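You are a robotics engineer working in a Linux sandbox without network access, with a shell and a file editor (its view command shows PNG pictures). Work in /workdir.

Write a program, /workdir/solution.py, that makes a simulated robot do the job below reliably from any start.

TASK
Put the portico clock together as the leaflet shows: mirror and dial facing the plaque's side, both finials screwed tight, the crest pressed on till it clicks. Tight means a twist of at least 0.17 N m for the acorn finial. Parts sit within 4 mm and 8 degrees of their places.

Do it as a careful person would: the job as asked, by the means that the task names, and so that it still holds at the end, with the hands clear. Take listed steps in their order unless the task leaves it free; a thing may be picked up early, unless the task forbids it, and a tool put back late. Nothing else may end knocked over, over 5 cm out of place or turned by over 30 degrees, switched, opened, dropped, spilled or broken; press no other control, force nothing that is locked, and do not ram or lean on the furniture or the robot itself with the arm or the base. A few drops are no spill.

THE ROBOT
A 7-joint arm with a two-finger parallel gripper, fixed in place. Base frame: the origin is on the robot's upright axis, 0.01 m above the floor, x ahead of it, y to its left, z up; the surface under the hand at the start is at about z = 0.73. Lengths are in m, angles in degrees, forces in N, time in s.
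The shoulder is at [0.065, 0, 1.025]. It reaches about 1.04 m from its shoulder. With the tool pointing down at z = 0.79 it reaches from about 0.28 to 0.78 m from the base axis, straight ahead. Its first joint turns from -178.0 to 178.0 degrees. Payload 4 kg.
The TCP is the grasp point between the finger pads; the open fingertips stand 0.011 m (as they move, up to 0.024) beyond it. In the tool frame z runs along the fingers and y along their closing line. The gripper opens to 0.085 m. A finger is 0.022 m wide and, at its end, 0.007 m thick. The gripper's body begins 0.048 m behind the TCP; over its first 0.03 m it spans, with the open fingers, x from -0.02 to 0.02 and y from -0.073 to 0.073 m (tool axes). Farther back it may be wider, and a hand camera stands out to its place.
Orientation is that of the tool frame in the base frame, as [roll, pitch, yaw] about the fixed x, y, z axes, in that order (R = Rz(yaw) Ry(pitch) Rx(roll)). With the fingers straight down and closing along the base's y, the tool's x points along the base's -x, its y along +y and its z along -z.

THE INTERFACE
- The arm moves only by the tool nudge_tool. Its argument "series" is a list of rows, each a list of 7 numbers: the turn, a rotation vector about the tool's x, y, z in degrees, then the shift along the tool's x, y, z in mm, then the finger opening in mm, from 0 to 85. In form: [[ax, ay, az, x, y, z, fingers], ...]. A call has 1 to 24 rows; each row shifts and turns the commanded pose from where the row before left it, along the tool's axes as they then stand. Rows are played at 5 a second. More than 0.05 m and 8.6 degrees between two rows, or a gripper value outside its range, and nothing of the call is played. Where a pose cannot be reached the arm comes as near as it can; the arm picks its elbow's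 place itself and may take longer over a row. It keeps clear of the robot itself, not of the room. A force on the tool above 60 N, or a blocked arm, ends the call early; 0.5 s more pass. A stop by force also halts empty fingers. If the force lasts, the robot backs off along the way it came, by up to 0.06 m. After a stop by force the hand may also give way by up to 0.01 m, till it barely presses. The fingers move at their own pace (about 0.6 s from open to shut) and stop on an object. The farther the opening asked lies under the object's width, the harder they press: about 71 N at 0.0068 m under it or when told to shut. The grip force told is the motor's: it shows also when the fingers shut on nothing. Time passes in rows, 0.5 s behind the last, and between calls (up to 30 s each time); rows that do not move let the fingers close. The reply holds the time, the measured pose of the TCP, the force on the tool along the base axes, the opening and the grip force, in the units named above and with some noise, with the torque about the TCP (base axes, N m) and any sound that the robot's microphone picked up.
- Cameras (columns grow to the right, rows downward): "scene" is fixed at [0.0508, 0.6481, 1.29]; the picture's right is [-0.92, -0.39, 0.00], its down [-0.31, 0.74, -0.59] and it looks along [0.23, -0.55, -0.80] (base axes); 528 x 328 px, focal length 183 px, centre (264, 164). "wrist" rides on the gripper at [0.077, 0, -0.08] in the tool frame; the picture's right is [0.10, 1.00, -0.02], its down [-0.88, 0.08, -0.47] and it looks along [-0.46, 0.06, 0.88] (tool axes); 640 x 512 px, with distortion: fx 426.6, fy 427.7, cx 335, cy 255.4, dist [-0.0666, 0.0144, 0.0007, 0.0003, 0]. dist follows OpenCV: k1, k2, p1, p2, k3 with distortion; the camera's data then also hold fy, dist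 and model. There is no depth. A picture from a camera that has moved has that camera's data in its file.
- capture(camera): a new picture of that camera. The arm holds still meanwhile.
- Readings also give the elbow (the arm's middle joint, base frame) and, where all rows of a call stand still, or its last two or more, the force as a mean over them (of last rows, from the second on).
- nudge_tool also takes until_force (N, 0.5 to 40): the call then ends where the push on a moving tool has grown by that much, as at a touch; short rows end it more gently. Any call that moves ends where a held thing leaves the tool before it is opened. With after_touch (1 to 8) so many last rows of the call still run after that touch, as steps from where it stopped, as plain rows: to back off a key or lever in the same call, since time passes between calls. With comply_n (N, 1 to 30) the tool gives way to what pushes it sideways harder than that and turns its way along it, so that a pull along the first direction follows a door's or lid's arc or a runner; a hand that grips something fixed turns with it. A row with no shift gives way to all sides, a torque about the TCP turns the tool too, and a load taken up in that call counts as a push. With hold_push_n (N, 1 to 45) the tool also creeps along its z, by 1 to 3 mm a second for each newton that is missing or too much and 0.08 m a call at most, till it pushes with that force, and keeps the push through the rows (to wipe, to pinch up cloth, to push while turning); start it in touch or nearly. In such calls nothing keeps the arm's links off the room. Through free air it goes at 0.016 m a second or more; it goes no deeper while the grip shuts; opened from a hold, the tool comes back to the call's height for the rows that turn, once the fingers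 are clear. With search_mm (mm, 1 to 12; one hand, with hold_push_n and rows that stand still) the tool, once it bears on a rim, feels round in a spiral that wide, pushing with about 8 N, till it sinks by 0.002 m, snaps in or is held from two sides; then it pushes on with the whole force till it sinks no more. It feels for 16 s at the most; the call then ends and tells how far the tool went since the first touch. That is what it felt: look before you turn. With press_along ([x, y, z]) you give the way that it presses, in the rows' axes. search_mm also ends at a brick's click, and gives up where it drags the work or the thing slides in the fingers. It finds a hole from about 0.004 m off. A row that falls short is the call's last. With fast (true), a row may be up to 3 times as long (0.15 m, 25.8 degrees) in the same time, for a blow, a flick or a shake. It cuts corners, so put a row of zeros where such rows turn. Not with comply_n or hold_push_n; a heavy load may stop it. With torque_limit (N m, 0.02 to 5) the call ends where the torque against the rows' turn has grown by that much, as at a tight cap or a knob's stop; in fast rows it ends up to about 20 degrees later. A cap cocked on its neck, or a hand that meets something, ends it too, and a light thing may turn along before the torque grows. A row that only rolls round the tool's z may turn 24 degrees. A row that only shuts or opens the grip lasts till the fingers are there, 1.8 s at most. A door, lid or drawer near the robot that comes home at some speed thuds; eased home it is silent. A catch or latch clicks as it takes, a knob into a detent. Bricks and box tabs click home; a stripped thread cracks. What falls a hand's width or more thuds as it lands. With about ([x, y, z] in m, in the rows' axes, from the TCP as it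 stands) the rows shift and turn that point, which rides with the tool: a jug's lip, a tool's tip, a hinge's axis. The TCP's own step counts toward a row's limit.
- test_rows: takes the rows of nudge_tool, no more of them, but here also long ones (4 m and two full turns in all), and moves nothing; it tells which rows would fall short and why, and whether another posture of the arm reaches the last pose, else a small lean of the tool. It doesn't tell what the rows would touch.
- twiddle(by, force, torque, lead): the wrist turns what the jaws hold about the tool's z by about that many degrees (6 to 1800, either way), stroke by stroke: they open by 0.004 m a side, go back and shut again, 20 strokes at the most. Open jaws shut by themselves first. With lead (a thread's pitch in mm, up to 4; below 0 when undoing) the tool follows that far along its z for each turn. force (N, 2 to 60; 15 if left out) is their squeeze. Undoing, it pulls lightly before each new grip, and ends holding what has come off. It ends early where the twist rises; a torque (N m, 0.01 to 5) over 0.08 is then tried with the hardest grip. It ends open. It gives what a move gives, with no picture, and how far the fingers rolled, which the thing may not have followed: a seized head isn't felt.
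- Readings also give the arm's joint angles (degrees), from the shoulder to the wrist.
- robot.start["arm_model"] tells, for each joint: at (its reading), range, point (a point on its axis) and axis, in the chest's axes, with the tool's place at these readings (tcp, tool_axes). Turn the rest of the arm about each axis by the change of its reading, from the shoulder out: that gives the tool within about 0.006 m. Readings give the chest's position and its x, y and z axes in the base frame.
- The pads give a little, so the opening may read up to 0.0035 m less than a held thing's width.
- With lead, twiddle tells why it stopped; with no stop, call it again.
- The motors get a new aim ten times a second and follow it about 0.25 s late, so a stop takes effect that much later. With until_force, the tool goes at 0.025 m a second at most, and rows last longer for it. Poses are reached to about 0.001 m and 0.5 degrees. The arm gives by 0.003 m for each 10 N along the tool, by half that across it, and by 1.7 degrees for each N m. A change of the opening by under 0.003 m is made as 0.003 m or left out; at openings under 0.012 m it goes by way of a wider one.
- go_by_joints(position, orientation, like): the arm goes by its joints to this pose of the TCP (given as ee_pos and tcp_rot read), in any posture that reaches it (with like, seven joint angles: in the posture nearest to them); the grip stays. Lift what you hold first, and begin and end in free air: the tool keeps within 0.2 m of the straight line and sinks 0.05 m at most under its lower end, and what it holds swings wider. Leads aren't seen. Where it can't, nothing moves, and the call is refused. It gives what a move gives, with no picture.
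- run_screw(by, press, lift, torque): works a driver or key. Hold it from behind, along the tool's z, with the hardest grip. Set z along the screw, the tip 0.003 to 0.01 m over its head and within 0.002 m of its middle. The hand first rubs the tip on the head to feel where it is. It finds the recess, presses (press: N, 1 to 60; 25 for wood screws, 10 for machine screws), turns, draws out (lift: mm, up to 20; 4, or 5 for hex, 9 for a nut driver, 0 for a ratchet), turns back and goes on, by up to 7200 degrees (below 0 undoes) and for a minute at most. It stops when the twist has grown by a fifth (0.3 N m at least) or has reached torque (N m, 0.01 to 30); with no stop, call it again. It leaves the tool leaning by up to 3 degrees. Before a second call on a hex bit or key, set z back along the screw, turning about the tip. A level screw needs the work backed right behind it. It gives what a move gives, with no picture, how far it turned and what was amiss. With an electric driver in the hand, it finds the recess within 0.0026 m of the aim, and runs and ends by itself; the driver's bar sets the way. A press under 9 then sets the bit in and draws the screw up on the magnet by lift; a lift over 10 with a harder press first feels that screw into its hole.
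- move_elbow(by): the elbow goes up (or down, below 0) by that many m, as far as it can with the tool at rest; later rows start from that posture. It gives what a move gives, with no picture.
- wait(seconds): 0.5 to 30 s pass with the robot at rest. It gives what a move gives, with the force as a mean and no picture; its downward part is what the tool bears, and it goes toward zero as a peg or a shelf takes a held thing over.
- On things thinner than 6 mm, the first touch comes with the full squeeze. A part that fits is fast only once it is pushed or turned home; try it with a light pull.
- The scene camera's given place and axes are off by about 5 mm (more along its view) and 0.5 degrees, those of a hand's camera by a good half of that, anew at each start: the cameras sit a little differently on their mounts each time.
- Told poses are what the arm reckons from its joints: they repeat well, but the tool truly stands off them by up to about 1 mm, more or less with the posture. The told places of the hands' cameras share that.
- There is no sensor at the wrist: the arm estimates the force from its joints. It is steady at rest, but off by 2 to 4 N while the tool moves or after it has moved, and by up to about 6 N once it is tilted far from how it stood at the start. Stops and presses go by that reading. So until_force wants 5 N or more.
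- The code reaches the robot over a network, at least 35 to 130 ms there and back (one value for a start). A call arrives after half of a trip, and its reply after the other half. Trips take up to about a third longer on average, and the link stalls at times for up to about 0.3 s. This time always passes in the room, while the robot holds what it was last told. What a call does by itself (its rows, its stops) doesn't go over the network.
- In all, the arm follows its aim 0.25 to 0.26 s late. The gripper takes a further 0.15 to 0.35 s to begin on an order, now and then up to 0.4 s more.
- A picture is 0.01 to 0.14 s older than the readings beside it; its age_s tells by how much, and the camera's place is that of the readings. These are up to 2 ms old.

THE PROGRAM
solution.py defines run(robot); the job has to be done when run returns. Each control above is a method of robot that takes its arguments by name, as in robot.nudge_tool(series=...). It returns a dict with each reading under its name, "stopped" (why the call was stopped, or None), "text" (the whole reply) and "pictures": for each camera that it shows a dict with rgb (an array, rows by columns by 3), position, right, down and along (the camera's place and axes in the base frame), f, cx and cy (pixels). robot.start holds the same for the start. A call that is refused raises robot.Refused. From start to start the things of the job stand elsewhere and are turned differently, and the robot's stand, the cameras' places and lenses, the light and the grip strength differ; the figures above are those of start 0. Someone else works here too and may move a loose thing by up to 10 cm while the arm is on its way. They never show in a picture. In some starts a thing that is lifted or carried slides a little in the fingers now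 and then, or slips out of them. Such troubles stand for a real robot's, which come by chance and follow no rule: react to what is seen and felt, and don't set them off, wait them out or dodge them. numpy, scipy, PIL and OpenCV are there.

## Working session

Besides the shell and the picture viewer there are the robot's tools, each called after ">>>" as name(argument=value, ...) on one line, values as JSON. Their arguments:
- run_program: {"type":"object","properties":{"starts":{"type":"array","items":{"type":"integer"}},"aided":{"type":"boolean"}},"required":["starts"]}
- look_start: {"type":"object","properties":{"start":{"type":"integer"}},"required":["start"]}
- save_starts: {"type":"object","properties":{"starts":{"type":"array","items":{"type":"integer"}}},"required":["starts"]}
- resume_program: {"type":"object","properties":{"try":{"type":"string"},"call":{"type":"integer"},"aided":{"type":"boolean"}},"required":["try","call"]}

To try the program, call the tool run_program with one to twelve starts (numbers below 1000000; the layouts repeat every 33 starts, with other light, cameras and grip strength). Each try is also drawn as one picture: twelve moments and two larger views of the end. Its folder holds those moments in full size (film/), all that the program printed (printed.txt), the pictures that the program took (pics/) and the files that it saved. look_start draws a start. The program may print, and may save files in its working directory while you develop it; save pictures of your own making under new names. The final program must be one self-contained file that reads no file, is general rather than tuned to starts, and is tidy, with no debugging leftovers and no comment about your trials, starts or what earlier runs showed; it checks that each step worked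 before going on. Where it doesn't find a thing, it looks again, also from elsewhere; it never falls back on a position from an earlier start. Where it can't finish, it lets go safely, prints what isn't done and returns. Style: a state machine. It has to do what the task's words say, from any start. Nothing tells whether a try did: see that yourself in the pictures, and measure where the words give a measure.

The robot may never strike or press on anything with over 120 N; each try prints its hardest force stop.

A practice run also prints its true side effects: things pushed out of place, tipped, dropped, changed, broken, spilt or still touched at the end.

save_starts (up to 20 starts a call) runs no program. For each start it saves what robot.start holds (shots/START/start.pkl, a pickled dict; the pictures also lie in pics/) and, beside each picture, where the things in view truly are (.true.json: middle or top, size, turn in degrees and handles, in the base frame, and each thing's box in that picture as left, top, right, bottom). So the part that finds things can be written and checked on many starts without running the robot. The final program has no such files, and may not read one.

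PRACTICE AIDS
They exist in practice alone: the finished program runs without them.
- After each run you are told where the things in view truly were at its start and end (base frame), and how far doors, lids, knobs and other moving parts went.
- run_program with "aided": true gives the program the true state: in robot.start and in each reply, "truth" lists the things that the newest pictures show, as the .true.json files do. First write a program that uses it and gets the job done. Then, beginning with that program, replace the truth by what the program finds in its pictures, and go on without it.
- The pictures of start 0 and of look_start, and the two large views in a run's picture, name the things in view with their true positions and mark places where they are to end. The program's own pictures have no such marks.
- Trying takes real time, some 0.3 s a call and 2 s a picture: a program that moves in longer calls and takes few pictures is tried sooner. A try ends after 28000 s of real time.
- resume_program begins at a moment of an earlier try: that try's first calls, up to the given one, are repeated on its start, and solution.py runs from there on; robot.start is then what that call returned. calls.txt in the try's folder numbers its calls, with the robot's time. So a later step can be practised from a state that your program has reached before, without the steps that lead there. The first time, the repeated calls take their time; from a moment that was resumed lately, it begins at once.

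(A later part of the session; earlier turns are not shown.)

```bash
cd /workdir && cat dev/m20_shapes.py dev/m22_parts.py
```

```text
# ------------------------------------------------------------------------------------------------
# Shapes (millimetres in the constructors, metres inside)
# ------------------------------------------------------------------------------------------------
SKIN = 0.15 * MM


def midpoints(length, spacing):
    count = max(1, round(length / spacing))
    return (np.arange(count) + 0.5) / count


class Block:
    """A box given by its ranges along x, y and z; one number is a range about zero."""

    def __init__(self, paint, *ranges):
        self.paint = paint
        self.frame = np.eye(4)
        self.low, self.high = np.array([r if np.ndim(r) else (-r, r) for r in ranges]).T * MM

    def distance(self, points):
        beyond = np.maximum(self.low - points, points - self.high)
        return norm(np.maximum(beyond, 0)) + np.minimum(beyond.max(-1), 0)

    def hides(self, points, eye):
        if (self.high - self.low).min() < 2 * SKIN:
            return np.zeros(len(points), bool)
        ray = eye - points + 1e-12
        a, b = (self.low + SKIN - points) / ray, (self.high - SKIN - points) / ray
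        return np.maximum(np.minimum(a, b).max(1), 0) < np.minimum(np.maximum(a, b).min(1), 1)

    def edges(self, eye, spacing):
        """Points on the edges and the edges' directions."""
        size, rows = self.high - self.low, []
        for axis, a, b in itertools.product(range(3), (0, 1), (0, 1)):
            across = [(axis + 1) % 3, (axis + 2) % 3]
            thin = size[across] < MM
            if size[axis] < MM or (thin & [a, b]).any():
                continue
            share = np.outer(midpoints(size[axis], spacing), np.eye(3)[axis])
            share[:, across] = np.where(thin, 0.5, [a, b])
            rows.append(np.c_[self.low + share * size, np.tile(np.eye(3)[axis], (len(share), 1))])
        return np.concatenate(rows)

    def surface(self, spacing):
        """Points on the faces and their normals."""
        size, rows = self.high - self.low, []
        for axis, side in itertools.product(range(3), (0, 1)):
            shares = [[side] if i == axis else midpoints(size[i], spacing) for i in range(3)]
            points = self.low + np.array(list(itertools.product(*shares))) * size
            normal = np.eye(3)[axis] * (2 * side - 1)
            if np.delete(size, axis).min() > MM:
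                rows.append(np.c_[points, np.tile(normal, (len(points), 1))])
        return np.concatenate(rows)


class Turned:
    """A solid of revolution, given by (radius, height) pairs from the bottom up."""

    def __init__(self, paint, profile, at=(0, 0, 0), turn=None):
        self.paint = paint
        self.frame = pose(turn, np.array(at) * MM)
        self.r, self.z = np.array(profile, float).T * MM
        side = np.diff(self.z) > 0.3 * MM
        self.r0, self.z0, self.z1 = self.r[:-1][side], self.z[:-1][side], self.z[1:][side]
        self.slope = np.diff(self.r)[side] / np.diff(self.z)[side]

    @staticmethod
    def spokes(radius, spacing):
        angles = 2 * np.pi * midpoints(max(2 * np.pi * radius / spacing, 8), 1)
        return np.c_[np.cos(angles), np.sin(angles), 0 * angles]

    def distance(self, points):
        z = points[:, 2]
        outward = norm(points[:, :2]) - np.interp(z, self.z, self.r)
        return np.maximum(outward, np.maximum(self.z[0] - z, z - self.z[-1]))

    def hides(self, points, eye):
        ray = eye - points + 1e-12
        z, rise = points[:, 2:], ray[:, 2:]
        a, b = (self.z0 + SKIN / 5 - z) / rise, (self.z1 - SKIN / 5 - z) / rise
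        enter, leave = np.maximum(np.minimum(a, b), 0), np.minimum(np.maximum(a, b), 1)
        radius, growth = self.r0 - SKIN + self.slope * (z - self.z0), self.slope * rise
        A = (ray[:, :2] ** 2).sum(1, keepdims=True) - growth ** 2
        B = (ray[:, :2] * points[:, :2]).sum(1, keepdims=True) - radius * growth
        C = (points[:, :2] ** 2).sum(1, keepdims=True) - radius ** 2
        t = np.array([enter, leave, np.clip(-B / (A + 1e-18), enter, leave)])
        return ((((A * t + 2 * B) * t + C).min(0) < 0) & (enter < leave)).any(1)

    def edges(self, eye, spacing):
        """Points on the sharp rims and on the outline seen from `eye`, and their directions."""
        dr, dz = np.diff(self.r), np.diff(self.z)
        sharp = np.r_[True, abs(np.diff(np.arctan2(dz + 1e-9, dr))) > 0.7, True]
        rows = []
        for i in np.flatnonzero(self.r > 1.5 * MM):
            out = self.spokes(self.r[i], spacing)
            if not sharp[i]:
                facing = np.outer(dz[i - 1:i + 1], out @ eye - self.r[i]).T - dr[i - 1:i + 1] * (eye[2] - self.z[i])
                out = out[facing.prod(1) < 0]
            rows.append(np.c_[self.r[i] * out + self.z[i] * UP, -out[:, 1], out[:, 0], out[:, 2]])
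        for r0, z0, z1, slope in zip(self.r0, self.z0, self.z1, self.slope):
            cosine = (r0 + slope * (eye[2] - z0)) / (math.hypot(eye[0], eye[1]) + 1e-9)
            rise = midpoints((z1 - z0) * math.hypot(1, slope), spacing)[:, None] * (z1 - z0)
            for side in (1, -1) if abs(cosine) < 1 else ():
                out = heading(bearing(eye) + side * math.degrees(math.acos(cosine)))
                along = (slope * out + UP) / math.hypot(1, slope)
                rows.append(np.c_[(r0 + slope * rise) * out + (z0 + rise) * UP, 0 * rise + along])
        return np.concatenate(rows)

    def surface(self, spacing):
        """Points on the surface and their normals."""
        rows = []
        for r, z, dr, dz in zip(self.r, self.z, np.diff(self.r), np.diff(self.z)):
            for t in midpoints(math.hypot(dr, dz), spacing):
                out = self.spokes(r + t * dr, spacing)
                rows.append(np.c_[(r + t * dr) * out + (z + t * dz) * UP, unit(dz * out - dr * UP)])
        return np.concatenate(rows)


class Shape:
    """Several solids fixed together."""

    def __init__(self, *solids):
        self.solids = solids

    def joined(self, other, T):
        added = [copy.copy(solid) for solid in other.solids]
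        for solid in added:
            solid.frame = T @ solid.frame
        return Shape(*self.solids, *added)

    def distance(self, points):
        return np.min([s.distance(apply(inv(s.frame), points)) for s in self.solids], axis=0)

    def hides(self, points, eye):
        hidden = np.zeros(len(points), bool)
        for solid in self.solids:
            back = inv(solid.frame)
            hidden |= solid.hides(apply(back, points), apply(back, eye))
        return hidden

    def edges(self, eye, spacing):
        """The edge points that the shape itself leaves in sight of `eye`, and their directions."""
        points, directions = [], []
        for solid in self.solids:
            rows = solid.edges(apply(inv(solid.frame), eye), spacing)
            points.append(apply(solid.frame, rows[:, :3]))
            directions.append(rows[:, 3:] @ solid.frame[:3, :3].T)
        points, directions = np.concatenate(points), np.concatenate(directions)
        seen = ~self.hides(points, eye)
        return points[seen], directions[seen]

    def facing(self, eye):
        """How squarely `eye` sees each point of the skin; 0 where it doesn't."""
        points, normals, _ = self.skin
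        cosine = np.maximum((unit(eye - points) * normals).sum(1), 0)
        cosine[cosine > 0] *= ~self.hides(points[cosine > 0], eye)
        return cosine

    def cloud(self):
        """Points all over the shape, its edges included."""
        return np.concatenate([
            apply(s.frame, np.r_[s.surface(5 * MM), s.edges(UP, 3 * MM)][:, :3]) for s in self.solids])

    def skin(self):
        """Points on the outer faces, their normals and their paints."""
        rows, paints = [], []
        for i, solid in enumerate(self.solids):
            spots = solid.surface(1.8 * MM + self.radius / 25)
            points, normals = apply(solid.frame, spots[:, :3]), spots[:, 3:] @ solid.frame[:3, :3].T
            bare = np.ones(len(points), bool)
            for j, other in enumerate(self.solids):
                distance = other.distance(apply(inv(other.frame), points + 0.1 * MM * normals))
                bare &= (i == j) | (distance > (0.3 * MM if j > i else 0))
            rows.append(np.c_[points, normals][bare])
            paints += [solid.paint] * bare.sum()
        rows = np.concatenate(rows)
        return rows[:, :3], rows[:, 3:], np.array(paints)

    def hull(self):
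        return self.cloud[ConvexHull(self.cloud).vertices]

    def middle(self):
        return (self.cloud.min(0) + self.cloud.max(0)) / 2

    def radius(self):
        return norm(self.cloud - self.middle).max()


def finger_reach(opening):
    """How far the fingertips stand beyond the TCP; they swing forward as they close."""
    return math.sqrt((57.5 * MM) ** 2 - (opening / 2 - 5.5 * MM) ** 2) - 33 * MM


@functools.lru_cache(64)
def hand_shape(opening):
    inner, tip = opening / 2 / MM, finger_reach(opening) / MM
    fingers = [Block("hand", half, sorted((side * inner, side * (inner + thick))), span)
               for half, thick, span in ((11, 7.5, (tip - 39, tip)), (11, 16, (tip - 39, tip - 14)),
                                         (20, 32, (-60, tip - 39)))
               for side in (1, -1)]
    return Shape(*fingers, Block("hand", 20, 73, (-95, -48)), Block("hand", 38, 43, (-140, -66)),
                 Block("hand", (30, 108), 30, (-135, -64)))


def hole(radius, at):
    return Turned("dark", [(radius, 0), (0, 0)], at)


def socket(paint, radius, bottom, top, x=0, y=0):
    return Turned(paint, [(radius, bottom), (radius, top), (4.3, top)], (x, y, 0))


# Every part stands on its origin, and its front faces -y. One common scale is measured at the start.
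ROD_X, ROD_TOP = 76, 166
FORWARD = rot(EX, 90)
SHAPES = {
    "plinth": Shape(
        Block("dark", 107.2, 46.2, (5.7, 11.2)), Block("dark", 103.5, 43, (11.2, 31)),
        Block("brass", 43.5, (15, 27.4), (31, 45.8)), Block("dark", 40.4, (18.1, 24.3), (45.8, 45.8)),
        Block("brass", 30, (-43.8, -43), (13, 27.5)), socket("brass", 10.3, 31, 43.8, y=-17.9),
        *[Turned("brass", [(3.9, 31), (3.9, 164.5), (3, ROD_TOP), (0, ROD_TOP)], (x, 0, 0))
          for x in (-ROD_X, ROD_X)]),
    "mirror": Shape(Block("brown", 40, 3, (0, 108)), Block("glass", 36, (-3.1, -3.1), (16, 104))),
    "urn": Shape(
        Turned("brass", [(0, 0), (3.9, 0), (3.9, 10.5), (9, 10.5), (9, 13.5), (4.2, 18.6)]),
        Turned("blue", [(4.2, 18.6), (11.6, 27), (13.3, 35), (13.2, 41), (7, 49.4)]),
        Turned("brass", [(7, 49.4), (1, 57.5)])),
    "base": Shape(Turned("brass", [(5.5, 0), (18, 0), (18, 9), (15.5, 10.6), (15.5, 12), (13.5, 13.6),
                                   (13.5, 16), (5.5, 16)])),
    "column": Shape(Turned("pale", [(4.6, 0), (11.1, 0), (12, 1.5), (12, 78.5), (11.1, 80), (4.6, 80)])),
    "capital": Shape(Turned("brass", [(4.6, 0), (12.3, 0), (12.3, 5), (14.8, 5), (14.8, 7.5)]),
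                     Block("brass", 16.4, 16.4, (7.5, 16)), hole(4.6, (0, 0, 16))),
    "bridge": Shape(
        Block("dark", 98, 27.7, (0, 13)), hole(4.7, (ROD_X, 0, 13)), hole(4.7, (-ROD_X, 0, 13)),
        Block("brass", 90, (27.7, 28.1), (3.8, 9.5)), Block("brass", 90, (-28.1, -27.7), (3.8, 9.5)),
        Block("brass", 16.4, 12.3, (13, 27)), Block("dark", 9.6, 5.8, (27, 27))),
    "finial": Shape(Turned("brass", [(4.6, 0), (11.7, 0), (11.7, 13.2), (6.2, 15), (6.2, 17.8), (9.6, 20.8),
                                     (8.9, 27), (5.6, 32), (0.5, 36)])),
    "drum": Shape(
        Block("brass", 9, 4.9, (0, 13.4)), Block("brass", 15.8, 11.8, (13.4, 22.5)),
        Turned("brass", [(0, -17.4), (37.5, -17.4), (37.5, 17.4), (33.1, 17.4)], (0, 0, 57), FORWARD),
        Turned("pale", [(33.1, 17.5), (0, 17.5)], (0, 0, 57), FORWARD), socket("brass", 9.2, 94, 107)),
    "crest": Shape(Turned("pale", [(0, 0), (3.8, 0), (3.8, 10.4), (9.5, 10.4), (9.5, 13.5), (5, 13.5), (5, 16.4),
                                     (10, 21), (11.4, 27), (9.5, 34), (5.4, 40), (0.5, 44.3)])),
    "mirror holder": Shape(
        Block("wood", 100, 35, (0, 15)), Block("wood", (-85.6, 3.6), 8.3, (15, 35)),
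        Block("dark", (-81.2, -0.8), 3.2, (35, 35)), socket("wood", 10.6, 15, 27, x=65)),
    "movement holder": Shape(
        Block("wood", 100, 40, (0, 15)), Block("wood", (21.5, 59), 14.6, (15, 29)),
        Block("dark", (30.5, 50), 5.4, (29, 29)), socket("wood", 10.6, 15, 27, x=-65)),
    "bridge rest": Shape(Block("wood", 65, 24.8, (0, 4.4)), Block("wood", (49, 61), 24.8, (4.4, 14)),
                         Block("wood", (-61, -49), 24.8, (4.4, 14))),
}
HOLDERS = ("mirror holder", "movement holder", "bridge rest")
ROUND = ("urn", "base", "column", "finial", "crest")


@dataclass(frozen=True)
class Step:
    """A part's place on the plinth (mm), and the height at which it meets its rod or socket."""

    kind: str
    seat: tuple
    mouth: float
    turns: tuple = tuple(range(0, 360, 15))


def on_both_rods(kind, height, **options):
    return [Step(kind, (x, 0, height), ROD_TOP, **options) for x in (-ROD_X, ROD_X)]


LEAFLET = (
    [Step("urn", (0, -17.9, 33.3), 43.8)],
    [Step("mirror", (0, 21.2, 31), 45.8, (0,))],
    on_both_rods("base", 31),
    on_both_rods("column", 47),
    on_both_rods("capital", 127, turns=(0, 90, 180, 270)),
    [Step("bridge", (0, 0, 143), ROD_TOP, (0, 180))],
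    on_both_rods("finial", 156),
    [Step("drum", (0, 0, 156.6), 170, (0,))],
    [Step("crest", (0, 0, 253.2), 263.6)],
)


@dataclass(eq=False)
class Thing:
    """A part or a holder, where it is believed to be."""

    kind: str
    pose: np.ndarray
    scale: float
    shape: Shape = None

    def __post_init__(self):
        self.shape = self.shape or SHAPES[self.kind]

    @property
    def middle(self):
        return self.placed(self.shape.middle)

    @property
    def radius(self):
        return self.shape.radius * self.scale

    @property
    def cloud(self):
        return self.placed(self.shape.cloud)

    def at(self, T):
        return replace(self, pose=T)

    def placed(self, points):
        return apply(self.pose, np.asarray(points) * self.scale)

    def local(self, points):
        return apply(inv(self.pose), points) / self.scale

    def distance(self, points):
        return self.shape.distance(self.local(points)) * self.scale

    def hides(self, points, eye):
        near = norm(np.cross(unit(points - eye), self.middle - eye)) < self.radius
        if near.any():
            near[near] = self.shape.hides(self.local(points[near]), self.local(eye))
        return near
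```

```bash
cd /workdir && cat dev/m30_camera.py dev/m32_colour.py dev/m34_fit.py
```

```text
# ------------------------------------------------------------------------------------------------
# The wrist camera
# ------------------------------------------------------------------------------------------------
def told_pose(picture):
    u, _, vt = np.linalg.svd(np.array([picture["right"], picture["down"], picture["along"]]).T)
    return pose(u @ vt, picture["position"])


def solve(residuals, spread, softness, rounds=4):
    """Robust least squares from zero; `spread` is how far each unknown is expected to stray.

    Returns the unknowns and their covariance."""
    spread = np.asarray(spread, float)
    x, free = np.zeros(len(spread)), np.flatnonzero(spread)
    covariance = np.zeros((len(x), len(x)))
    for _ in range(rounds):
        r = residuals(x)
        J = np.array([(residuals(x + step) - r) / 1e-6 for step in np.eye(len(x))[free] * 1e-6])
        weighted = J / (1 + (r / softness) ** 2) ** 2
        inverse = np.linalg.inv(weighted @ J.T + np.diag(spread[free] ** -2))
        x[free] -= inverse @ (weighted @ r + x[free] / spread[free] ** 2)
        covariance[np.ix_(free, free)] = inverse
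    return x, covariance


class Camera:
    """The lens, and how the camera truly sits on the hand."""

    def __init__(self, picture, tool):
        self.focal = np.array([picture["f"], picture.get("fy", picture["f"])])
        self.centre = np.array([picture["cx"], picture["cy"]]) - 0.5
        self.dist = np.array(picture.get("dist", np.zeros(5)), float)
        self.size = np.array(picture["rgb"].shape[1::-1])
        self.told_mount = inv(tool) @ told_pose(picture)
        self.error = np.eye(4)

    @property
    def mount(self):
        return self.told_mount @ self.error

    def pixels(self, points):
        """Pixels of points given in the camera's axes."""
        x, y = np.moveaxis(points[..., :2] / np.maximum(points[..., 2:], 0.01), -1, 0)
        k1, k2, p1, p2, k3 = self.dist
        r2 = np.minimum(x * x + y * y, 2)
        radial = 1 + r2 * (k1 + r2 * (k2 + r2 * k3))
        return np.stack([x * radial + 2 * p1 * x * y + p2 * (r2 + 2 * x * x),
                         y * radial + 2 * p2 * x * y + p1 * (r2 + 2 * y * y)], -1) * self.focal + self.centre

    def rays(self, pixels):
        plane = cv2.undistortPoints(((pixels - self.centre) / self.focal)[:, None], np.eye(3), self.dist)
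        return unit(np.c_[plane[:, 0], np.ones(len(plane))])

    def shows(self, pixels, margin=3):
        return ((pixels > margin) & (pixels < self.size - 1 - margin)).all(-1)

    def calibrate(self, views):
        """Find the mount's error from features that two pictures share."""
        pairs = []
        for a, b in itertools.combinations(views, 2):
            (rays_a, looks_a), (rays_b, looks_b) = a.features, b.features
            if min(len(rays_a), len(rays_b)) < 2 or gap(a.told, b.told)[0] < 0.03:
                continue
            unlike = 1 - looks_a @ looks_b.T
            best, (first, second) = unlike.argmin(1), np.partition(unlike, 1, axis=1)[:, :2].T
            sure = (unlike.argmin(0)[best] == np.arange(len(best))) & (first < np.minimum(0.15, 0.65 * second))
            pairs += [((a.told, b.told), (rays_a[i], rays_b[best[i]])) for i in np.flatnonzero(sure)[:60]]
        if len(pairs) < 30:
            return
        told, rays = (np.array(column) for column in zip(*pairs))

        def misses(x):
            T = told @ (self.error @ small_motion(x))
            sight = np.einsum("nkij,nkj->nki", T[..., :3, :3], rays)
            normal = np.cross(sight, np.diff(T[..., :3, 3], axis=1))
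            return self.focal[0] * (normal[:, 0] * sight[:, 1]).sum(1) / norm(norm(normal))

        for softness in (8, 3, 1.5, 0.8):
            self.error = self.error @ small_motion(solve(misses, [3 * MM] * 3 + [0.006] * 3, softness)[0])


class View:
    """A picture of the wrist camera, with the state of the hand."""

    def __init__(self, picture, camera, opening):
        self.camera, self.opening = camera, opening
        self.rgb = np.asarray(picture["rgb"], np.uint8)
        self.told = told_pose(picture)
        self.tool = self.told @ inv(camera.told_mount)
        self.fingers = Shape(*hand_shape(opening).solids[:6])

    @property
    def pose(self):
        return self.told @ self.camera.error

    @property
    def eye(self):
        return self.pose[:3, 3]

    def project(self, points):
        return self.camera.pixels(apply(inv(self.pose), points))

    def finger_mask(self):
        mask = np.zeros(self.rgb.shape[:2], np.uint8)
        for block in self.fingers.solids:
            corners = np.array(list(itertools.product(*zip(block.low, block.high))))
            pixels = self.project(apply(self.tool, corners))
            cv2.fillConvexPoly(mask, cv2.convexHull(pixels.round().astype(np.int32)), 1)
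        return cv2.dilate(mask, np.ones((21, 21), np.uint8)) > 0

    def features(self):
        grey = cv2.cvtColor(self.rgb, cv2.COLOR_RGB2GRAY)
        spots, looks = cv2.SIFT_create(1200, contrastThreshold=0.015).detectAndCompute(
            grey, np.uint8(~self.finger_mask))
        if not spots:
            return np.zeros((0, 3)), np.zeros((0, 128))
        order = np.argsort([-spot.response for spot in spots])
        pixels = np.array([spot.pt for spot in spots])[order] - 0.25
        return self.camera.rays(pixels), unit(looks[order]).astype(np.float32)


def sample(image, pixels):
    """The image's values at pixels given as a two-dimensional array of (column, row)."""
    return cv2.remap(image, pixels.astype(np.float32), None, cv2.INTER_LINEAR,
                     borderMode=cv2.BORDER_REPLICATE)


# ------------------------------------------------------------------------------------------------
# Colours
# ------------------------------------------------------------------------------------------------
# Mean and spread of log(red / green), log(green / blue) and log(green), against the grey fingers.
PAINTS = {
    "dark": ((0.0, -0.07, 0.1), (0.04, 0.05, 0.35)),
    "pale": ((0.07, 0.02, 1.0), (0.07, 0.06, 0.3)),
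    "brass": ((0.29, 0.85, 0.6), (0.12, 0.22, 0.5)),
    "wood": ((0.22, 0.31, 0.7), (0.05, 0.09, 0.3)),
    "blue": ((-0.15, -0.75, 0.1), (0.22, 0.2, 0.3)),
    "brown": ((0.33, 0.16, -0.25), (0.09, 0.1, 0.25)),
    "grass": ((-0.3, 0.65, 0.6), (0.12, 0.2, 0.5)),
}
CHANNELS = (*PAINTS, "table")
# What each paint may pass for in a picture.
LOOKS = {paint: np.float32([also.get(channel, channel == paint) for channel in CHANNELS]) for paint, also in {
    "dark": {"pale": 0.4}, "pale": {"dark": 0.4}, "brass": {"wood": 0.6}, "wood": {"brass": 0.6, "brown": 0.4},
    "ground": {"table": 1, "wood": 1, "brown": 0.7}, "blue": {}, "brown": {"dark": 0.3}, "glass": {channel: 0.5 for channel in CHANNELS if channel != "brown"},
}.items()}


class Palette:
    """Tells the paints apart in the light of this start."""

    def __init__(self, views):
        core = np.ones((41, 41), np.uint8)
        fingers = [view.rgb[cv2.erode(np.uint8(view.finger_mask), core) > 0] for view in views]
        self.grey = np.median(np.concatenate(fingers), axis=0)
        tones = np.concatenate([self.tones(view.rgb[~view.finger_mask][::37]) for view in views])
        counts, *edges = np.histogram2d(*tones[:, :2].T, bins=75, range=[(-1.5, 1.5)] * 2)
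        peak = np.unravel_index(ndimage.gaussian_filter(counts, 1).argmax(), counts.shape)
        common = norm(tones[:, :2] - [edge[i] + 0.02 for edge, i in zip(edges, peak)]) < 0.12
        self.paints = [*PAINTS.values(), (np.median(tones[common], axis=0), (0.06, 0.05, 0.25))]

    def tones(self, rgb):
        tones = np.log((rgb + 8.0) / (self.grey + 8)) @ [[1, 0, 0], [-1, 1, 1], [0, -1, 0]]
        return np.float32(tones.clip([-0.6, -1, -3], [1.4, 1.05, 3]))

    @functools.lru_cache(24)
    def shares(self, view):
        """How likely each paint is (0 to 255), for every second pixel."""
        tones = self.tones(cv2.pyrDown(view.rgb))
        odds = np.stack([(1 + (((tones - np.float32(mean)) / np.float32(spread)) ** 2).sum(-1) / 7) ** -5
                         / np.prod(spread) for mean, spread in self.paints], -1)
        shares = np.uint8(255 * odds / (odds.sum(-1, keepdims=True) + 0.3))
        shares[view.finger_mask[::2, ::2]] = 0
        return shares

    def at(self, view, points):
        column, row = (view.project(points) / 2).round().astype(int).T
        return self.shares(view)[row, column] / 255

    def likeness(self, thing, views, others):
        """How well the thing's colours fill its outline and end there, and how much table or wood is around."""
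        points, normals, paints = thing.shape.skin
        halo = points + 6 * MM * normals
        inside, outside = np.zeros((2, len(points), len(CHANNELS) + 1))
        for view in views:
            eye = thing.local(view.eye)
            facing = thing.shape.facing(eye) * in_sight(thing.placed(points), view, others)
            beside = (paints != "glass") & in_sight(thing.placed(halo), view, others)
            beside[beside] = ~thing.shape.hides(2 * halo[beside] - eye, eye)
            for sums, spots, weight in ((inside, points, facing), (outside, halo, beside * 1.0)):
                sums[weight > 0, :-1] += weight[weight > 0, None] * self.at(view, thing.placed(spots[weight > 0]))
                sums[:, -1] += weight
        total = 0
        for paint in set(paints):
            within, around = inside[paints == paint].sum(0), outside[paints == paint].sum(0)
            total += np.maximum(within - around * within[-1] / (around[-1] + 1), 0)[:-1] @ LOOKS[paint]
        ground = (outside[:, :-1] @ LOOKS["ground"]).sum() / (outside[:, -1].sum() + 1)
        return total / (inside[:, -1].sum() + 1e-9), ground


# ------------------------------------------------------------------------------------------------
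# Fitting shapes to the edges in pictures
# ------------------------------------------------------------------------------------------------
def in_sight(points, view, others):
    """Which of the points the picture shows, past the fingers and the other things."""
    back = inv(view.tool)
    seen = view.camera.shows(view.project(points))
    seen &= ~view.fingers.hides(apply(back, points), apply(back, view.eye))
    for other in others:
        seen &= ~other.hides(points, view.eye)
    return seen


class Outline:
    """A thing's edges in one view, and the picture's edges found across them."""

    def __init__(self, thing, view, others, reach):
        self.view = view
        per_pixel = norm(view.eye - thing.middle) / view.camera.focal[0]
        points, directions = thing.shape.edges(thing.local(view.eye), 4 * per_pixel)
        seen = in_sight(thing.placed(points), view, others)
        self.points, directions = points[seen], directions[seen]
        self.pixels = view.project(thing.placed(self.points))
        along = unit(view.project(thing.placed(self.points + 0.1 * MM * directions)) - self.pixels)
        self.normals = along[:, ::-1] * [1, -1]
        if seen.any():
            self.find_edges(along, reach)

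    def find_edges(self, along, reach):
        steps = np.arange(-reach - 2, reach + 3.0)
        lines = self.pixels[:, None] + steps[:, None] * self.normals[:, None]
        image = np.float32(self.view.rgb)
        profile = np.mean([sample(image, lines + t * along[:, None]) for t in (-1.5, -0.5, 0.5, 1.5)], 0)
        change = norm(profile[:, 2:] - profile[:, :-2])
        before, here, after = change[:, :-2], change[:, 1:-1], change[:, 2:]
        self.offsets = steps[2:-2] + 0.5 * (before - after) / np.minimum(before - 2 * here + after, -1e-3)
        contrast = here / (norm(profile[:, 2:-2]) + 60)
        self.strength = np.clip((contrast - 0.03) / 0.12, 0, 1.5) * ((here >= before) & (here > after))

    def shifts(self, thing):
        return ((self.view.project(thing.placed(self.points)) - self.pixels) * self.normals).sum(1)

    def match(self, thing, tolerance):
        """Pair each point with the picture's likeliest edge; return how well each is borne out."""
        nearness = np.exp(-0.5 * ((self.offsets - self.shifts(thing)[:, None]) / tolerance) ** 2)
        best = np.arange(len(nearness)), (self.strength * nearness).argmax(1)
        self.target, strength = self.offsets[best], np.minimum(self.strength[best], 1)
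        self.weight = np.sqrt(strength) * (nearness[best] > 0.02)
        return strength * nearness[best]

    def misses(self, thing):
        return (self.shifts(thing) - self.target) * self.weight


def outlines(thing, views, others, reach):
    found = [Outline(thing, view, others, reach) for view in views]
    return [outline for outline in found if len(outline.points)]


def varied(thing, x, axes=np.eye(3)):
    """The thing shifted by x[:3], turned by x[3:6] about its middle and grown by x[6]."""
    pivot = pose(axes, thing.middle)
    return replace(thing, pose=pivot @ small_motion(x) @ inv(pivot) @ thing.pose, scale=thing.scale * (1 + x[6]))


def fit(thing, views, others, spread, reach=8, axes=np.eye(3)):
    """Move the thing till its edges lie on the pictures'; also tell which share of them does."""
    found = []
    for span in (reach, reach // 2, 3) if reach > 7 else (reach, 3):
        found = outlines(thing, views, others, span)
        if not found:
            return thing, 0.0
        for tolerance in (span / 2, span / 3, span / 4):
            for outline in found:
                outline.match(thing, tolerance)

            def misses(x, start=thing):
                moved = varied(start, x, axes)
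                return np.concatenate([outline.misses(moved) for outline in found])

            thing = varied(thing, solve(misses, spread, 1.5 * tolerance, rounds=2)[0], axes)
    return thing, float(np.concatenate([outline.match(thing, 0.8) for outline in found]).mean())
```

```bash
cd /workdir && cat dev/m36_find.py dev/m60_scene.py
```

```text
# ------------------------------------------------------------------------------------------------
# Finding things
# ------------------------------------------------------------------------------------------------
# The tilts about its x axis at which a part can come to rest, the likeliest first.
RESTS = {"urn": (0, 80, 99), "base": (0, 180, 90), "column": (0, 90), "capital": (0, 180, 90),
         "bridge": (0, 90, 140), "finial": (102, 0), "drum": (0, 90, -90), "crest": (83, 0), "mirror": (0, 90, -90)}
# Large things are sought first; those in one group are easily taken for each other.
LOOK_ALIKES = (("plinth",), ("bridge",), ("drum",), ("mirror",), HOLDERS, ("column", "crest"), ("urn",),
               ("base", "capital", "finial"))
BOARD = 15 * MM
LEVELS = {"plinth": (-10 * MM, 0, 10 * MM), "bridge": (0, BOARD), "drum": (0, BOARD), "mirror": (0, BOARD)}
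DECKS = {"plinth": 31 * MM, "mirror holder": BOARD, "movement holder": BOARD}


class Grid:
    """A box of cells onto which half-size pictures are laid; rows run along y, columns along x."""

    def __init__(self, low, high, cell):
        self.low, self.cell = np.asarray(low, float), cell
        self.size = np.ceil((high - self.low) / cell).astype(int)

    def layers(self, views, images):
        """For each level of cells, what every picture shows there."""
        camera = views[0].camera
        lens = np.r_[np.c_[np.diag(camera.focal), camera.centre] / 2, [UP]]
        images = [cv2.undistort(np.uint8(image), lens, camera.dist) for image in images]
        for layer in range(self.size[2]):
            level = pose(np.eye(3) * self.cell, self.low + layer * self.cell * UP)
            yield [cv2.warpPerspective(image, lens @ (inv(view.pose) @ level)[:3, [0, 1, 3]], tuple(self.size[:2]),
                                       flags=cv2.WARP_INVERSE_MAP | cv2.INTER_NEAREST)
                   for view, image in zip(views, images)]

    def area(self, points):
        """The cells of a level that lie among the points."""
        rim = cv2.convexHull(np.int32(np.round((points[:, :2] - self.low[:2]) / self.cell)))
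        return cv2.fillConvexPoly(np.zeros(self.size[1::-1], np.uint8), rim, 1) > 0

    def index(self, points):
        """Layer, row and column of the points."""
        return tuple(np.clip(np.round((points - self.low) / self.cell), 0, self.size - 1).astype(int).T[::-1])


class Surroundings(Grid):
    """The table top, and the space that no picture shows to be empty."""

    def __init__(self, palette, views, table):
        super().__init__((-0.5, -0.6, table), np.array([1.3, 1.3, table + 0.31]), 10 * MM)
        self.palette, self.views = palette, views
        shown = np.max(next(self.layers(views, [palette.shares(view)[..., -2:].copy() for view in views])), axis=0) > 200
        self.lawn = ndimage.binary_dilation(shown[..., 0])
        patches, _ = ndimage.label(ndimage.binary_opening(shown[..., 1], iterations=2))
        self.bare = patches == 1 + np.bincount(patches.ravel())[1:].argmax()
        self.top = self.centres(self.bare[None])

    def centres(self, cells):
        return self.low + np.argwhere(cells)[:, ::-1] * self.cell

    def clutter(self, things):
        """Points on whatever else stands about: no picture shows the table through it."""
        images = []
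        for view in self.views:
            clear = self.palette.shares(view)[..., -1].copy()
            for thing in things:
                if apply(inv(view.pose), thing.middle)[2] > thing.radius:
                    rim = cv2.convexHull(np.int32(view.project(thing.placed(thing.shape.hull)) / 2))
                    cv2.polylines(cv2.fillConvexPoly(clear, rim, 255), [rim], True, 255, 5)
            images.append(ndimage.grey_opening(clear, 3))
        solid = np.array([np.max(laid, axis=0) < 150 for laid in self.layers(self.views, images)])
        away = norm(self.centres(solid[:1] | True)[:, :2]).reshape(self.bare.shape)
        on_table = self.area(self.top) & ~self.lawn
        solid[0] = ndimage.binary_opening(solid[0] & (on_table | (away > 0.85)) & (away < 1.15), np.ones((2, 2)))
        solid = np.logical_and.accumulate(solid)
        return self.centres(solid & ~ndimage.binary_erosion(np.r_[solid[:1], solid])[1:]) + self.cell / 2 * UP

    def floor(self, things):
        """For each cell, how far the table top reaches around it, bare or under things that can move."""
        floor = self.bare.copy()
        for thing in things:
            if thing.kind not in HOLDERS and thing.cloud[:, 2].min() < self.low[2] + 8 * MM:
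                floor |= ndimage.binary_dilation(self.area(thing.cloud), iterations=2)
        return ndimage.distance_transform_edt(ndimage.binary_closing(floor)) * self.cell


class Volume(Grid):
    """For each cell, how well the pictures agree that it has each paint."""

    def __init__(self, palette, views, low, high):
        super().__init__(low, high, 4 * MM)
        mixing = np.array(list(LOOKS.values())).T
        images = [np.dstack([palette.shares(view) @ mixing, 255 * ~view.finger_mask[::2, ::2]]) for view in views]
        self.cells = np.zeros((len(LOOKS), *self.size[::-1]), np.uint8)
        for layer, laid in enumerate(self.layers(views, images)):
            sums = np.sum(laid, axis=0, dtype=np.float32)
            self.cells[:, layer] = np.moveaxis(sums[..., :-1] * (255 / (sums[..., -1:] + 60)), -1, 0)
        self.vacant = np.ones(self.size[::-1], bool)

    def claim(self, thing):
        for offset in itertools.product((-self.cell, 0, self.cell), repeat=3):
            self.vacant[self.index(thing.cloud + offset - self.cell * UP)] = False

    @staticmethod
    def probes(thing):
        """Points within and around a thing, their paints and their weights; the first one is central."""
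        points, normals, paints = thing.shape.skin
        random = np.random.default_rng(0)
        odds = (normals @ thing.pose[2, :3] + 0.5).clip(0) * (paints != "glass")
        areas = {paint: odds[paints == paint].sum() + 1 for paint in LOOKS}
        main = max(areas, key=areas.get)
        odds /= np.sqrt([areas[paint] for paint in paints])
        chosen = random.choice(len(points), 150, p=odds / odds.sum())
        chosen = chosen[np.argsort(norm(points[chosen] - points[chosen].mean(0)) + (paints[chosen] != main))]
        outer = thing.placed(points + 6 * MM * normals)[paints == main]
        outer = random.choice(outer[~thing.hides(outer - UP, thing.middle + 99 * UP)], 120)
        return (np.r_[thing.placed(points - MM * normals)[chosen], outer],
                [list(LOOKS).index(paint) for paint in [*paints[chosen], *[main] * 60, *["ground"] * 60]],
                np.repeat([1 / 150, -0.5 / 60, 0.3 / 60], [150, 60, 60]) / 255)

    def places(self, thing, level, region, count):
        """The likeliest places of a thing that rests, tilted as it is, at a level within a region."""
        points, paints, weights = self.probes(thing)
        height = level + points[0, 2] - thing.cloud[:, 2].min()
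        layer = self.index(height * UP)[0]
        painted = ndimage.uniform_filter(self.cells[paints[0], layer] * self.vacant[layer], int(thing.radius / 0.008))
        rows, columns = np.nonzero((painted > 60) & self.area(region))
        strides, found = np.cumprod([1, *self.size]), []
        turnless = thing.kind in ROUND and abs(thing.pose[2, 2]) > 0.99
        for turn in [0] if turnless else range(0, 360, 5 if thing.radius > 0.05 else 15):
            offsets = np.c_[np.round((points - points[0]) @ rot(UP, turn).T / self.cell), paints].astype(int) @ strides
            seeds = np.c_[columns, rows, 0 * rows + layer]
            for every, most in ((6, 60 * count), (1, 10 * count)):
                scores = self.cells.take((seeds @ strides[:3])[:, None] + offsets[::every], mode="clip") @ weights[::every]
                best = np.argsort(-scores)[:most]
                seeds, scores = seeds[best], scores[best]
            found += [(score, turn, (*spot[:2], height)) for score, spot in zip(scores, self.low + seeds * self.cell)]
        places = {}
        for score, turn, spot in sorted(found, reverse=True):
            if score > 0.25 and len(places) < count and all(math.dist(spot, other) > 18 * MM for other in places):
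                places[spot] = thing.at(pose(rot(UP, turn), spot) @ shifted(thing.pose, -points[0]))
        return list(places.values())


def overlap(a, b, share=0.1):
    """Whether two things reach well into each other."""
    return norm(a.middle - b.middle) < a.radius + b.radius and any(
        np.mean(one.distance(other.cloud) < -1.5 * MM) > share or (a.kind == b.kind and norm(a.middle - b.middle) < 12 * MM)
        for one, other in ((a, b), (b, a)))


def touch(a, b):
    return norm(a.middle - b.middle) < a.radius + b.radius and b.distance(a.cloud).min() < 3 * MM


def best_views(thing, views, others, count):
    """The views that show the most of a thing."""
    points = thing.placed(thing.shape.hull)
    worth = {view: in_sight(points, view, others).mean() ** 2 / norm(view.eye - thing.middle) for view in views}
    return sorted((view for view in views if worth[view] > 0.1), key=worth.get, reverse=True)[:count]


class Finder:
    """Finds things in a set of views."""

    def __init__(self, palette, views, hints=()):
        self.palette, self.views, self.hints = palette, views, hints

    def likeness(self, thing, others):
        likeness, ground = self.palette.likeness(thing, best_views(thing, self.views, others, 3), others)
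        return likeness - max(0, 1 - ground / 0.25)

    def refine(self, guess, others, reach=8):
        """Fit a thing as it rests, or leaning on another where that fits clearly better; add its merit."""
        views = best_views(guess, self.views, others, 4)
        growth, rise = 0.02 * (guess.kind not in RESTS), 5 * MM * (guess.kind == "plinth")
        thing, support = fit(guess, views, others, [5 * MM, 5 * MM, rise, 0, 0, 0.2, growth], reach)
        if guess.kind == "bridge" or (guess.kind in RESTS and any(touch(thing, other) for other in others)):
            leaning, better = fit(thing, views, others, [5 * MM] * 3 + [0.2] * 3 + [0], reach)
            if better > support + 0.05 and (guess.kind == "bridge" or angle_between(leaning.pose[2, :3], thing.pose[2, :3]) > 6):
                thing, support = leaning, better - 0.05
        return thing, (support + self.likeness(thing, others)) / 2

    def candidates(self, kind, scale, volume, supports, known, count):
        """Fitted things of one kind, with their merits."""
        guesses = {hint: 0 for hint in self.hints if hint.kind == kind}
        for (rank, tilt), (level, region) in itertools.product(enumerate(RESTS.get(kind, (0,))), supports):
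            for place in volume.places(Thing(kind, pose(rot(EX, tilt)), scale), level, region, count + 2):
                for turn in (0,) if kind in (*ROUND, "capital", "bridge") and tilt % 180 == 0 else (0, math.pi):
                    guesses[varied(place, [0, 0, 0, 0, 0, turn, 0])] = 0.07 * (rank > 0)
        ranks = {guess: self.likeness(guess, known) - rarity for guess, rarity in guesses.items()
                 if not any(overlap(guess, thing, 0.25) for thing in known)}
        for guess in sorted(ranks, key=ranks.get, reverse=True)[:count + 2]:
            if ranks[guess] > 0.1:
                thing, merit = self.refine(guess, known, 16 if guess.radius > 0.05 else 8)
                yield thing, merit - guesses[guess]

    def find(self, kinds, scale, volume, table, region, known):
        """Things of these kinds (a kind may be named twice) on the table or on the known things."""
        kinds, things = list(kinds), list(known)
        for thing in things:
            volume.claim(thing)
        for group in LOOK_ALIKES:
            supports = [(table + level, region) for level in LEVELS.get(group[0], (0,))]
            if group[0] in RESTS:
                supports += [(table + DECKS[t.kind] * t.scale, t.middle + (t.cloud - t.middle) * 1.2) for t in things if t.kind in DECKS]
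            count = sum(kind in group for kind in kinds) + 1
            options = [option for kind in group if kind in kinds
                       for option in self.candidates(kind, scale, volume, supports, things, count)]
            for thing, merit in sorted(options, key=lambda option: -option[1]):
                TRACE.append((thing, merit, 0, 0))  #DEV
                if merit > 0.4 and thing.kind in kinds and not any(overlap(thing, other) for other in things):
                    kinds.remove(thing.kind)
                    things.append(thing)
                    volume.claim(thing)
        return things[len(known):]


TRACE = []  #DEV
# ------------------------------------------------------------------------------------------------
# What the robot believes to be on the table
# ------------------------------------------------------------------------------------------------
TABLE_ABOUT = 0.74
SURVEY_HEIGHT = 0.35
# Arcs about the shoulder: radius, first and last bearing, and the tool's outward lean and roll.
SURVEY_ARCS = ((0.46, 80, -8, 0, -90), (0.58, 8, 100, 5, 90), (0.76, 95, 0, 32, 150))


def hand_axes(direction, lean, roll, toward=0):
    """The tool pointing down, leaned `toward` degrees aside of the outward direction, and rolled."""
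    return rot(heading(direction + toward - 90), lean) @ rot(UP, direction) @ rot(EY, 180) @ rot(UP, roll)


class Scene:
    def __init__(self, arm):
        self.arm, self.kinematics, self.router = arm, arm.kinematics, Router(arm)
        self.camera = Camera(arm.robot.start["pictures"]["wrist"], arm.pose)
        self.table = TABLE_ABOUT
        self.palette = self.surroundings = self.floor = self.clutter = self.clock = None
        self.things = []

    @property
    def everything(self):
        return [self.clock] + self.things

    def others(self, *left_out):
        return [thing for thing in self.everything if thing not in left_out]

    def obstacles(self, *left_out):
        if self.clutter is None:
            return Obstacles(9 * UP[None], self.table + 0.2)
        return Obstacles(np.concatenate([self.clutter] + [thing.cloud for thing in self.others(*left_out)]), self.table)

    def snap(self):
        return View(self.arm.robot.capture(camera="wrist")["pictures"]["wrist"], self.camera, self.arm.width)

    def look(self, thing, count, distance):
        """Take pictures of a thing from different sides."""
        obstacles, views = self.obstacles(), []
        spot = apply(self.camera.mount, distance * unit([0, -0.17, 1]))
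        direction = bearing(thing.middle - self.kinematics.shoulder)
        options = []
        for (lean, toward), roll in itertools.product(
                [(0, 0), *itertools.product((20, 40), (0, 50, -50, 100, -100)), (60, 0)], range(-150, 151, 30)):
            R = hand_axes(direction, lean, roll, toward)
            T = pose(R, thing.middle - R @ spot)
            eye, corners = apply(T, self.camera.mount[:3, 3]), thing.placed(thing.shape.hull)
            for q in [q for q in self.kinematics.postures(T) if abs(q[4]) < 80 and q[5] > 15]:
                hidden = np.mean(np.any([np.zeros(len(corners), bool)] + [
                    other.hides(corners, eye) for other in self.others(thing)], axis=0))
                face_on = abs(unit(eye - thing.middle) @ thing.pose[:3, 1]) * (thing.kind in ("mirror", "drum"))
                options.append((self.kinematics.strain(q) + 4 * hidden - 4 * face_on, T, q, eye))

        def cost(option):
            base, _, q, eye = option
            repeats = sum(max(0, 55 - angle_between(eye - thing.middle, view.eye - thing.middle)) for view in views)
            return base + repeats / 12 + abs(q - self.arm.joints).max() / 120

        while len(views) < count and options:
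            options.sort(key=cost)
            _, T, q, _ = options.pop(0)
            legs = self.router.room((T, q), obstacles, None) > 25 * MM and self.router.plan(T, obstacles, posture=q)
            if legs:
                self.router.drive(legs)
                views.append(self.snap())
        return views

    def find(self, kinds, views, known, region, hints=()):
        low, high = region.min(0) - 0.05, region.max(0) + 0.05
        volume = Volume(self.palette, views, (*low[:2], self.table - 0.025), np.r_[high[:2], self.table + 0.2])
        scale = self.clock.scale if self.clock else 1.0
        return Finder(self.palette, views, hints).find(kinds, scale, volume, self.table, region, known)

    def overview(self, shift):
        """Pictures of the whole table; `shift` (0 to 1) moves the standpoints."""
        views, obstacles = [], self.obstacles()
        for radius, first, last, lean, roll in SURVEY_ARCS:
            for direction in np.linspace(first, last, 6) + 18 * (shift - round(shift)):
                place = self.kinematics.shoulder * [1, 1, 0] + (radius - 0.04 * shift) * heading(direction)
                self.router.travel(pose(hand_axes(direction, lean, roll), place + (TABLE_ABOUT + SURVEY_HEIGHT) * UP), obstacles)
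                views.append(self.snap())
        return views

    def measure_plinth(self, views):
        """Find the plinth; close views of it settle the camera's mount, the table's height and the scale."""
        self.camera.calibrate(views)
        self.palette = Palette(views)
        surroundings = Surroundings(self.palette, views, self.table)
        found = self.find(["plinth"], views, [], surroundings.top)
        if not found:
            raise Trouble("the plinth isn't to be seen")
        self.clock, self.clutter = found[0], surroundings.clutter(found)
        close = self.look(self.clock, 5, 0.3)
        self.camera.calibrate(views + close)
        self.clock, _ = fit(self.clock, close + best_views(self.clock, views, [], 4), [],
                            [5 * MM] * 3 + [0, 0, 0.05, 0.02])
        self.table = self.clock.pose[2, 3]
        return close

    def survey(self, kinds, shift):
        """Look over the whole table for the loose parts of these kinds, and map what is in the way."""
        views = self.overview(shift)
        if self.clock is None:
            views += self.measure_plinth(views)
        else:
            self.track_clock(views)
        self.surroundings = Surroundings(self.palette, views, self.table)
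        self.things = self.find([*kinds, *HOLDERS], views, [self.clock], self.surroundings.top)
        self.clutter = self.surroundings.clutter(self.everything)
        self.floor = self.surroundings.floor(self.everything)

    def track_clock(self, views, hiding=()):
        """Follow the clock's small shifts on the table; tell whether the pictures bear it out."""
        others = [*self.things, *hiding]
        clock, support = fit(self.clock, best_views(self.clock, views, others, 5) or views, others,
                             [2 * MM, 2 * MM, 0, 0, 0, 0.03, 0], 12)
        log("clock", np.round(support, 2), show(inv(self.clock.pose) @ clock.pose))  #DEV
        if support > 0.3:
            self.clock = clock
        return support > 0.3

    def renew(self, thing, views):
        """Find a thing afresh near its old place; None if it isn't there."""
        region = thing.middle + 0.15 * np.array([heading(angle) for angle in range(0, 360, 30)])
        hints = [thing, varied(thing, [0, 0, 0, 0, 0, math.pi, 0])]
        return next(iter(self.find([thing.kind], views, self.others(thing), region, hints)), None)

    def moved(self, views):
        """The loose parts that the pictures don't show where they were."""
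        return [thing for thing in self.things if thing.kind not in HOLDERS and any(
            in_sight(thing.placed(thing.shape.hull), view, self.others(thing)).mean() > 0.8
            and self.palette.likeness(thing, [view], self.others(thing))[0] < 0.15 for view in views[-1:])]

    def locate(self, thing):
        """Look closely at a loose part and its neighbours; return it as it now lies, or None."""
        views = self.look(thing, 2, 0.19 + thing.radius)
        wanted = None
        for old in [thing] + [other for other in self.moved(views) if other is not thing]:
            new = self.renew(old, views) or self.renew(old, self.look(old, 2, 0.4))
            self.things = [other for other in self.things if other is not old] + [new] * bool(new)
            wanted = new if old is thing else wanted
        return wanted
```

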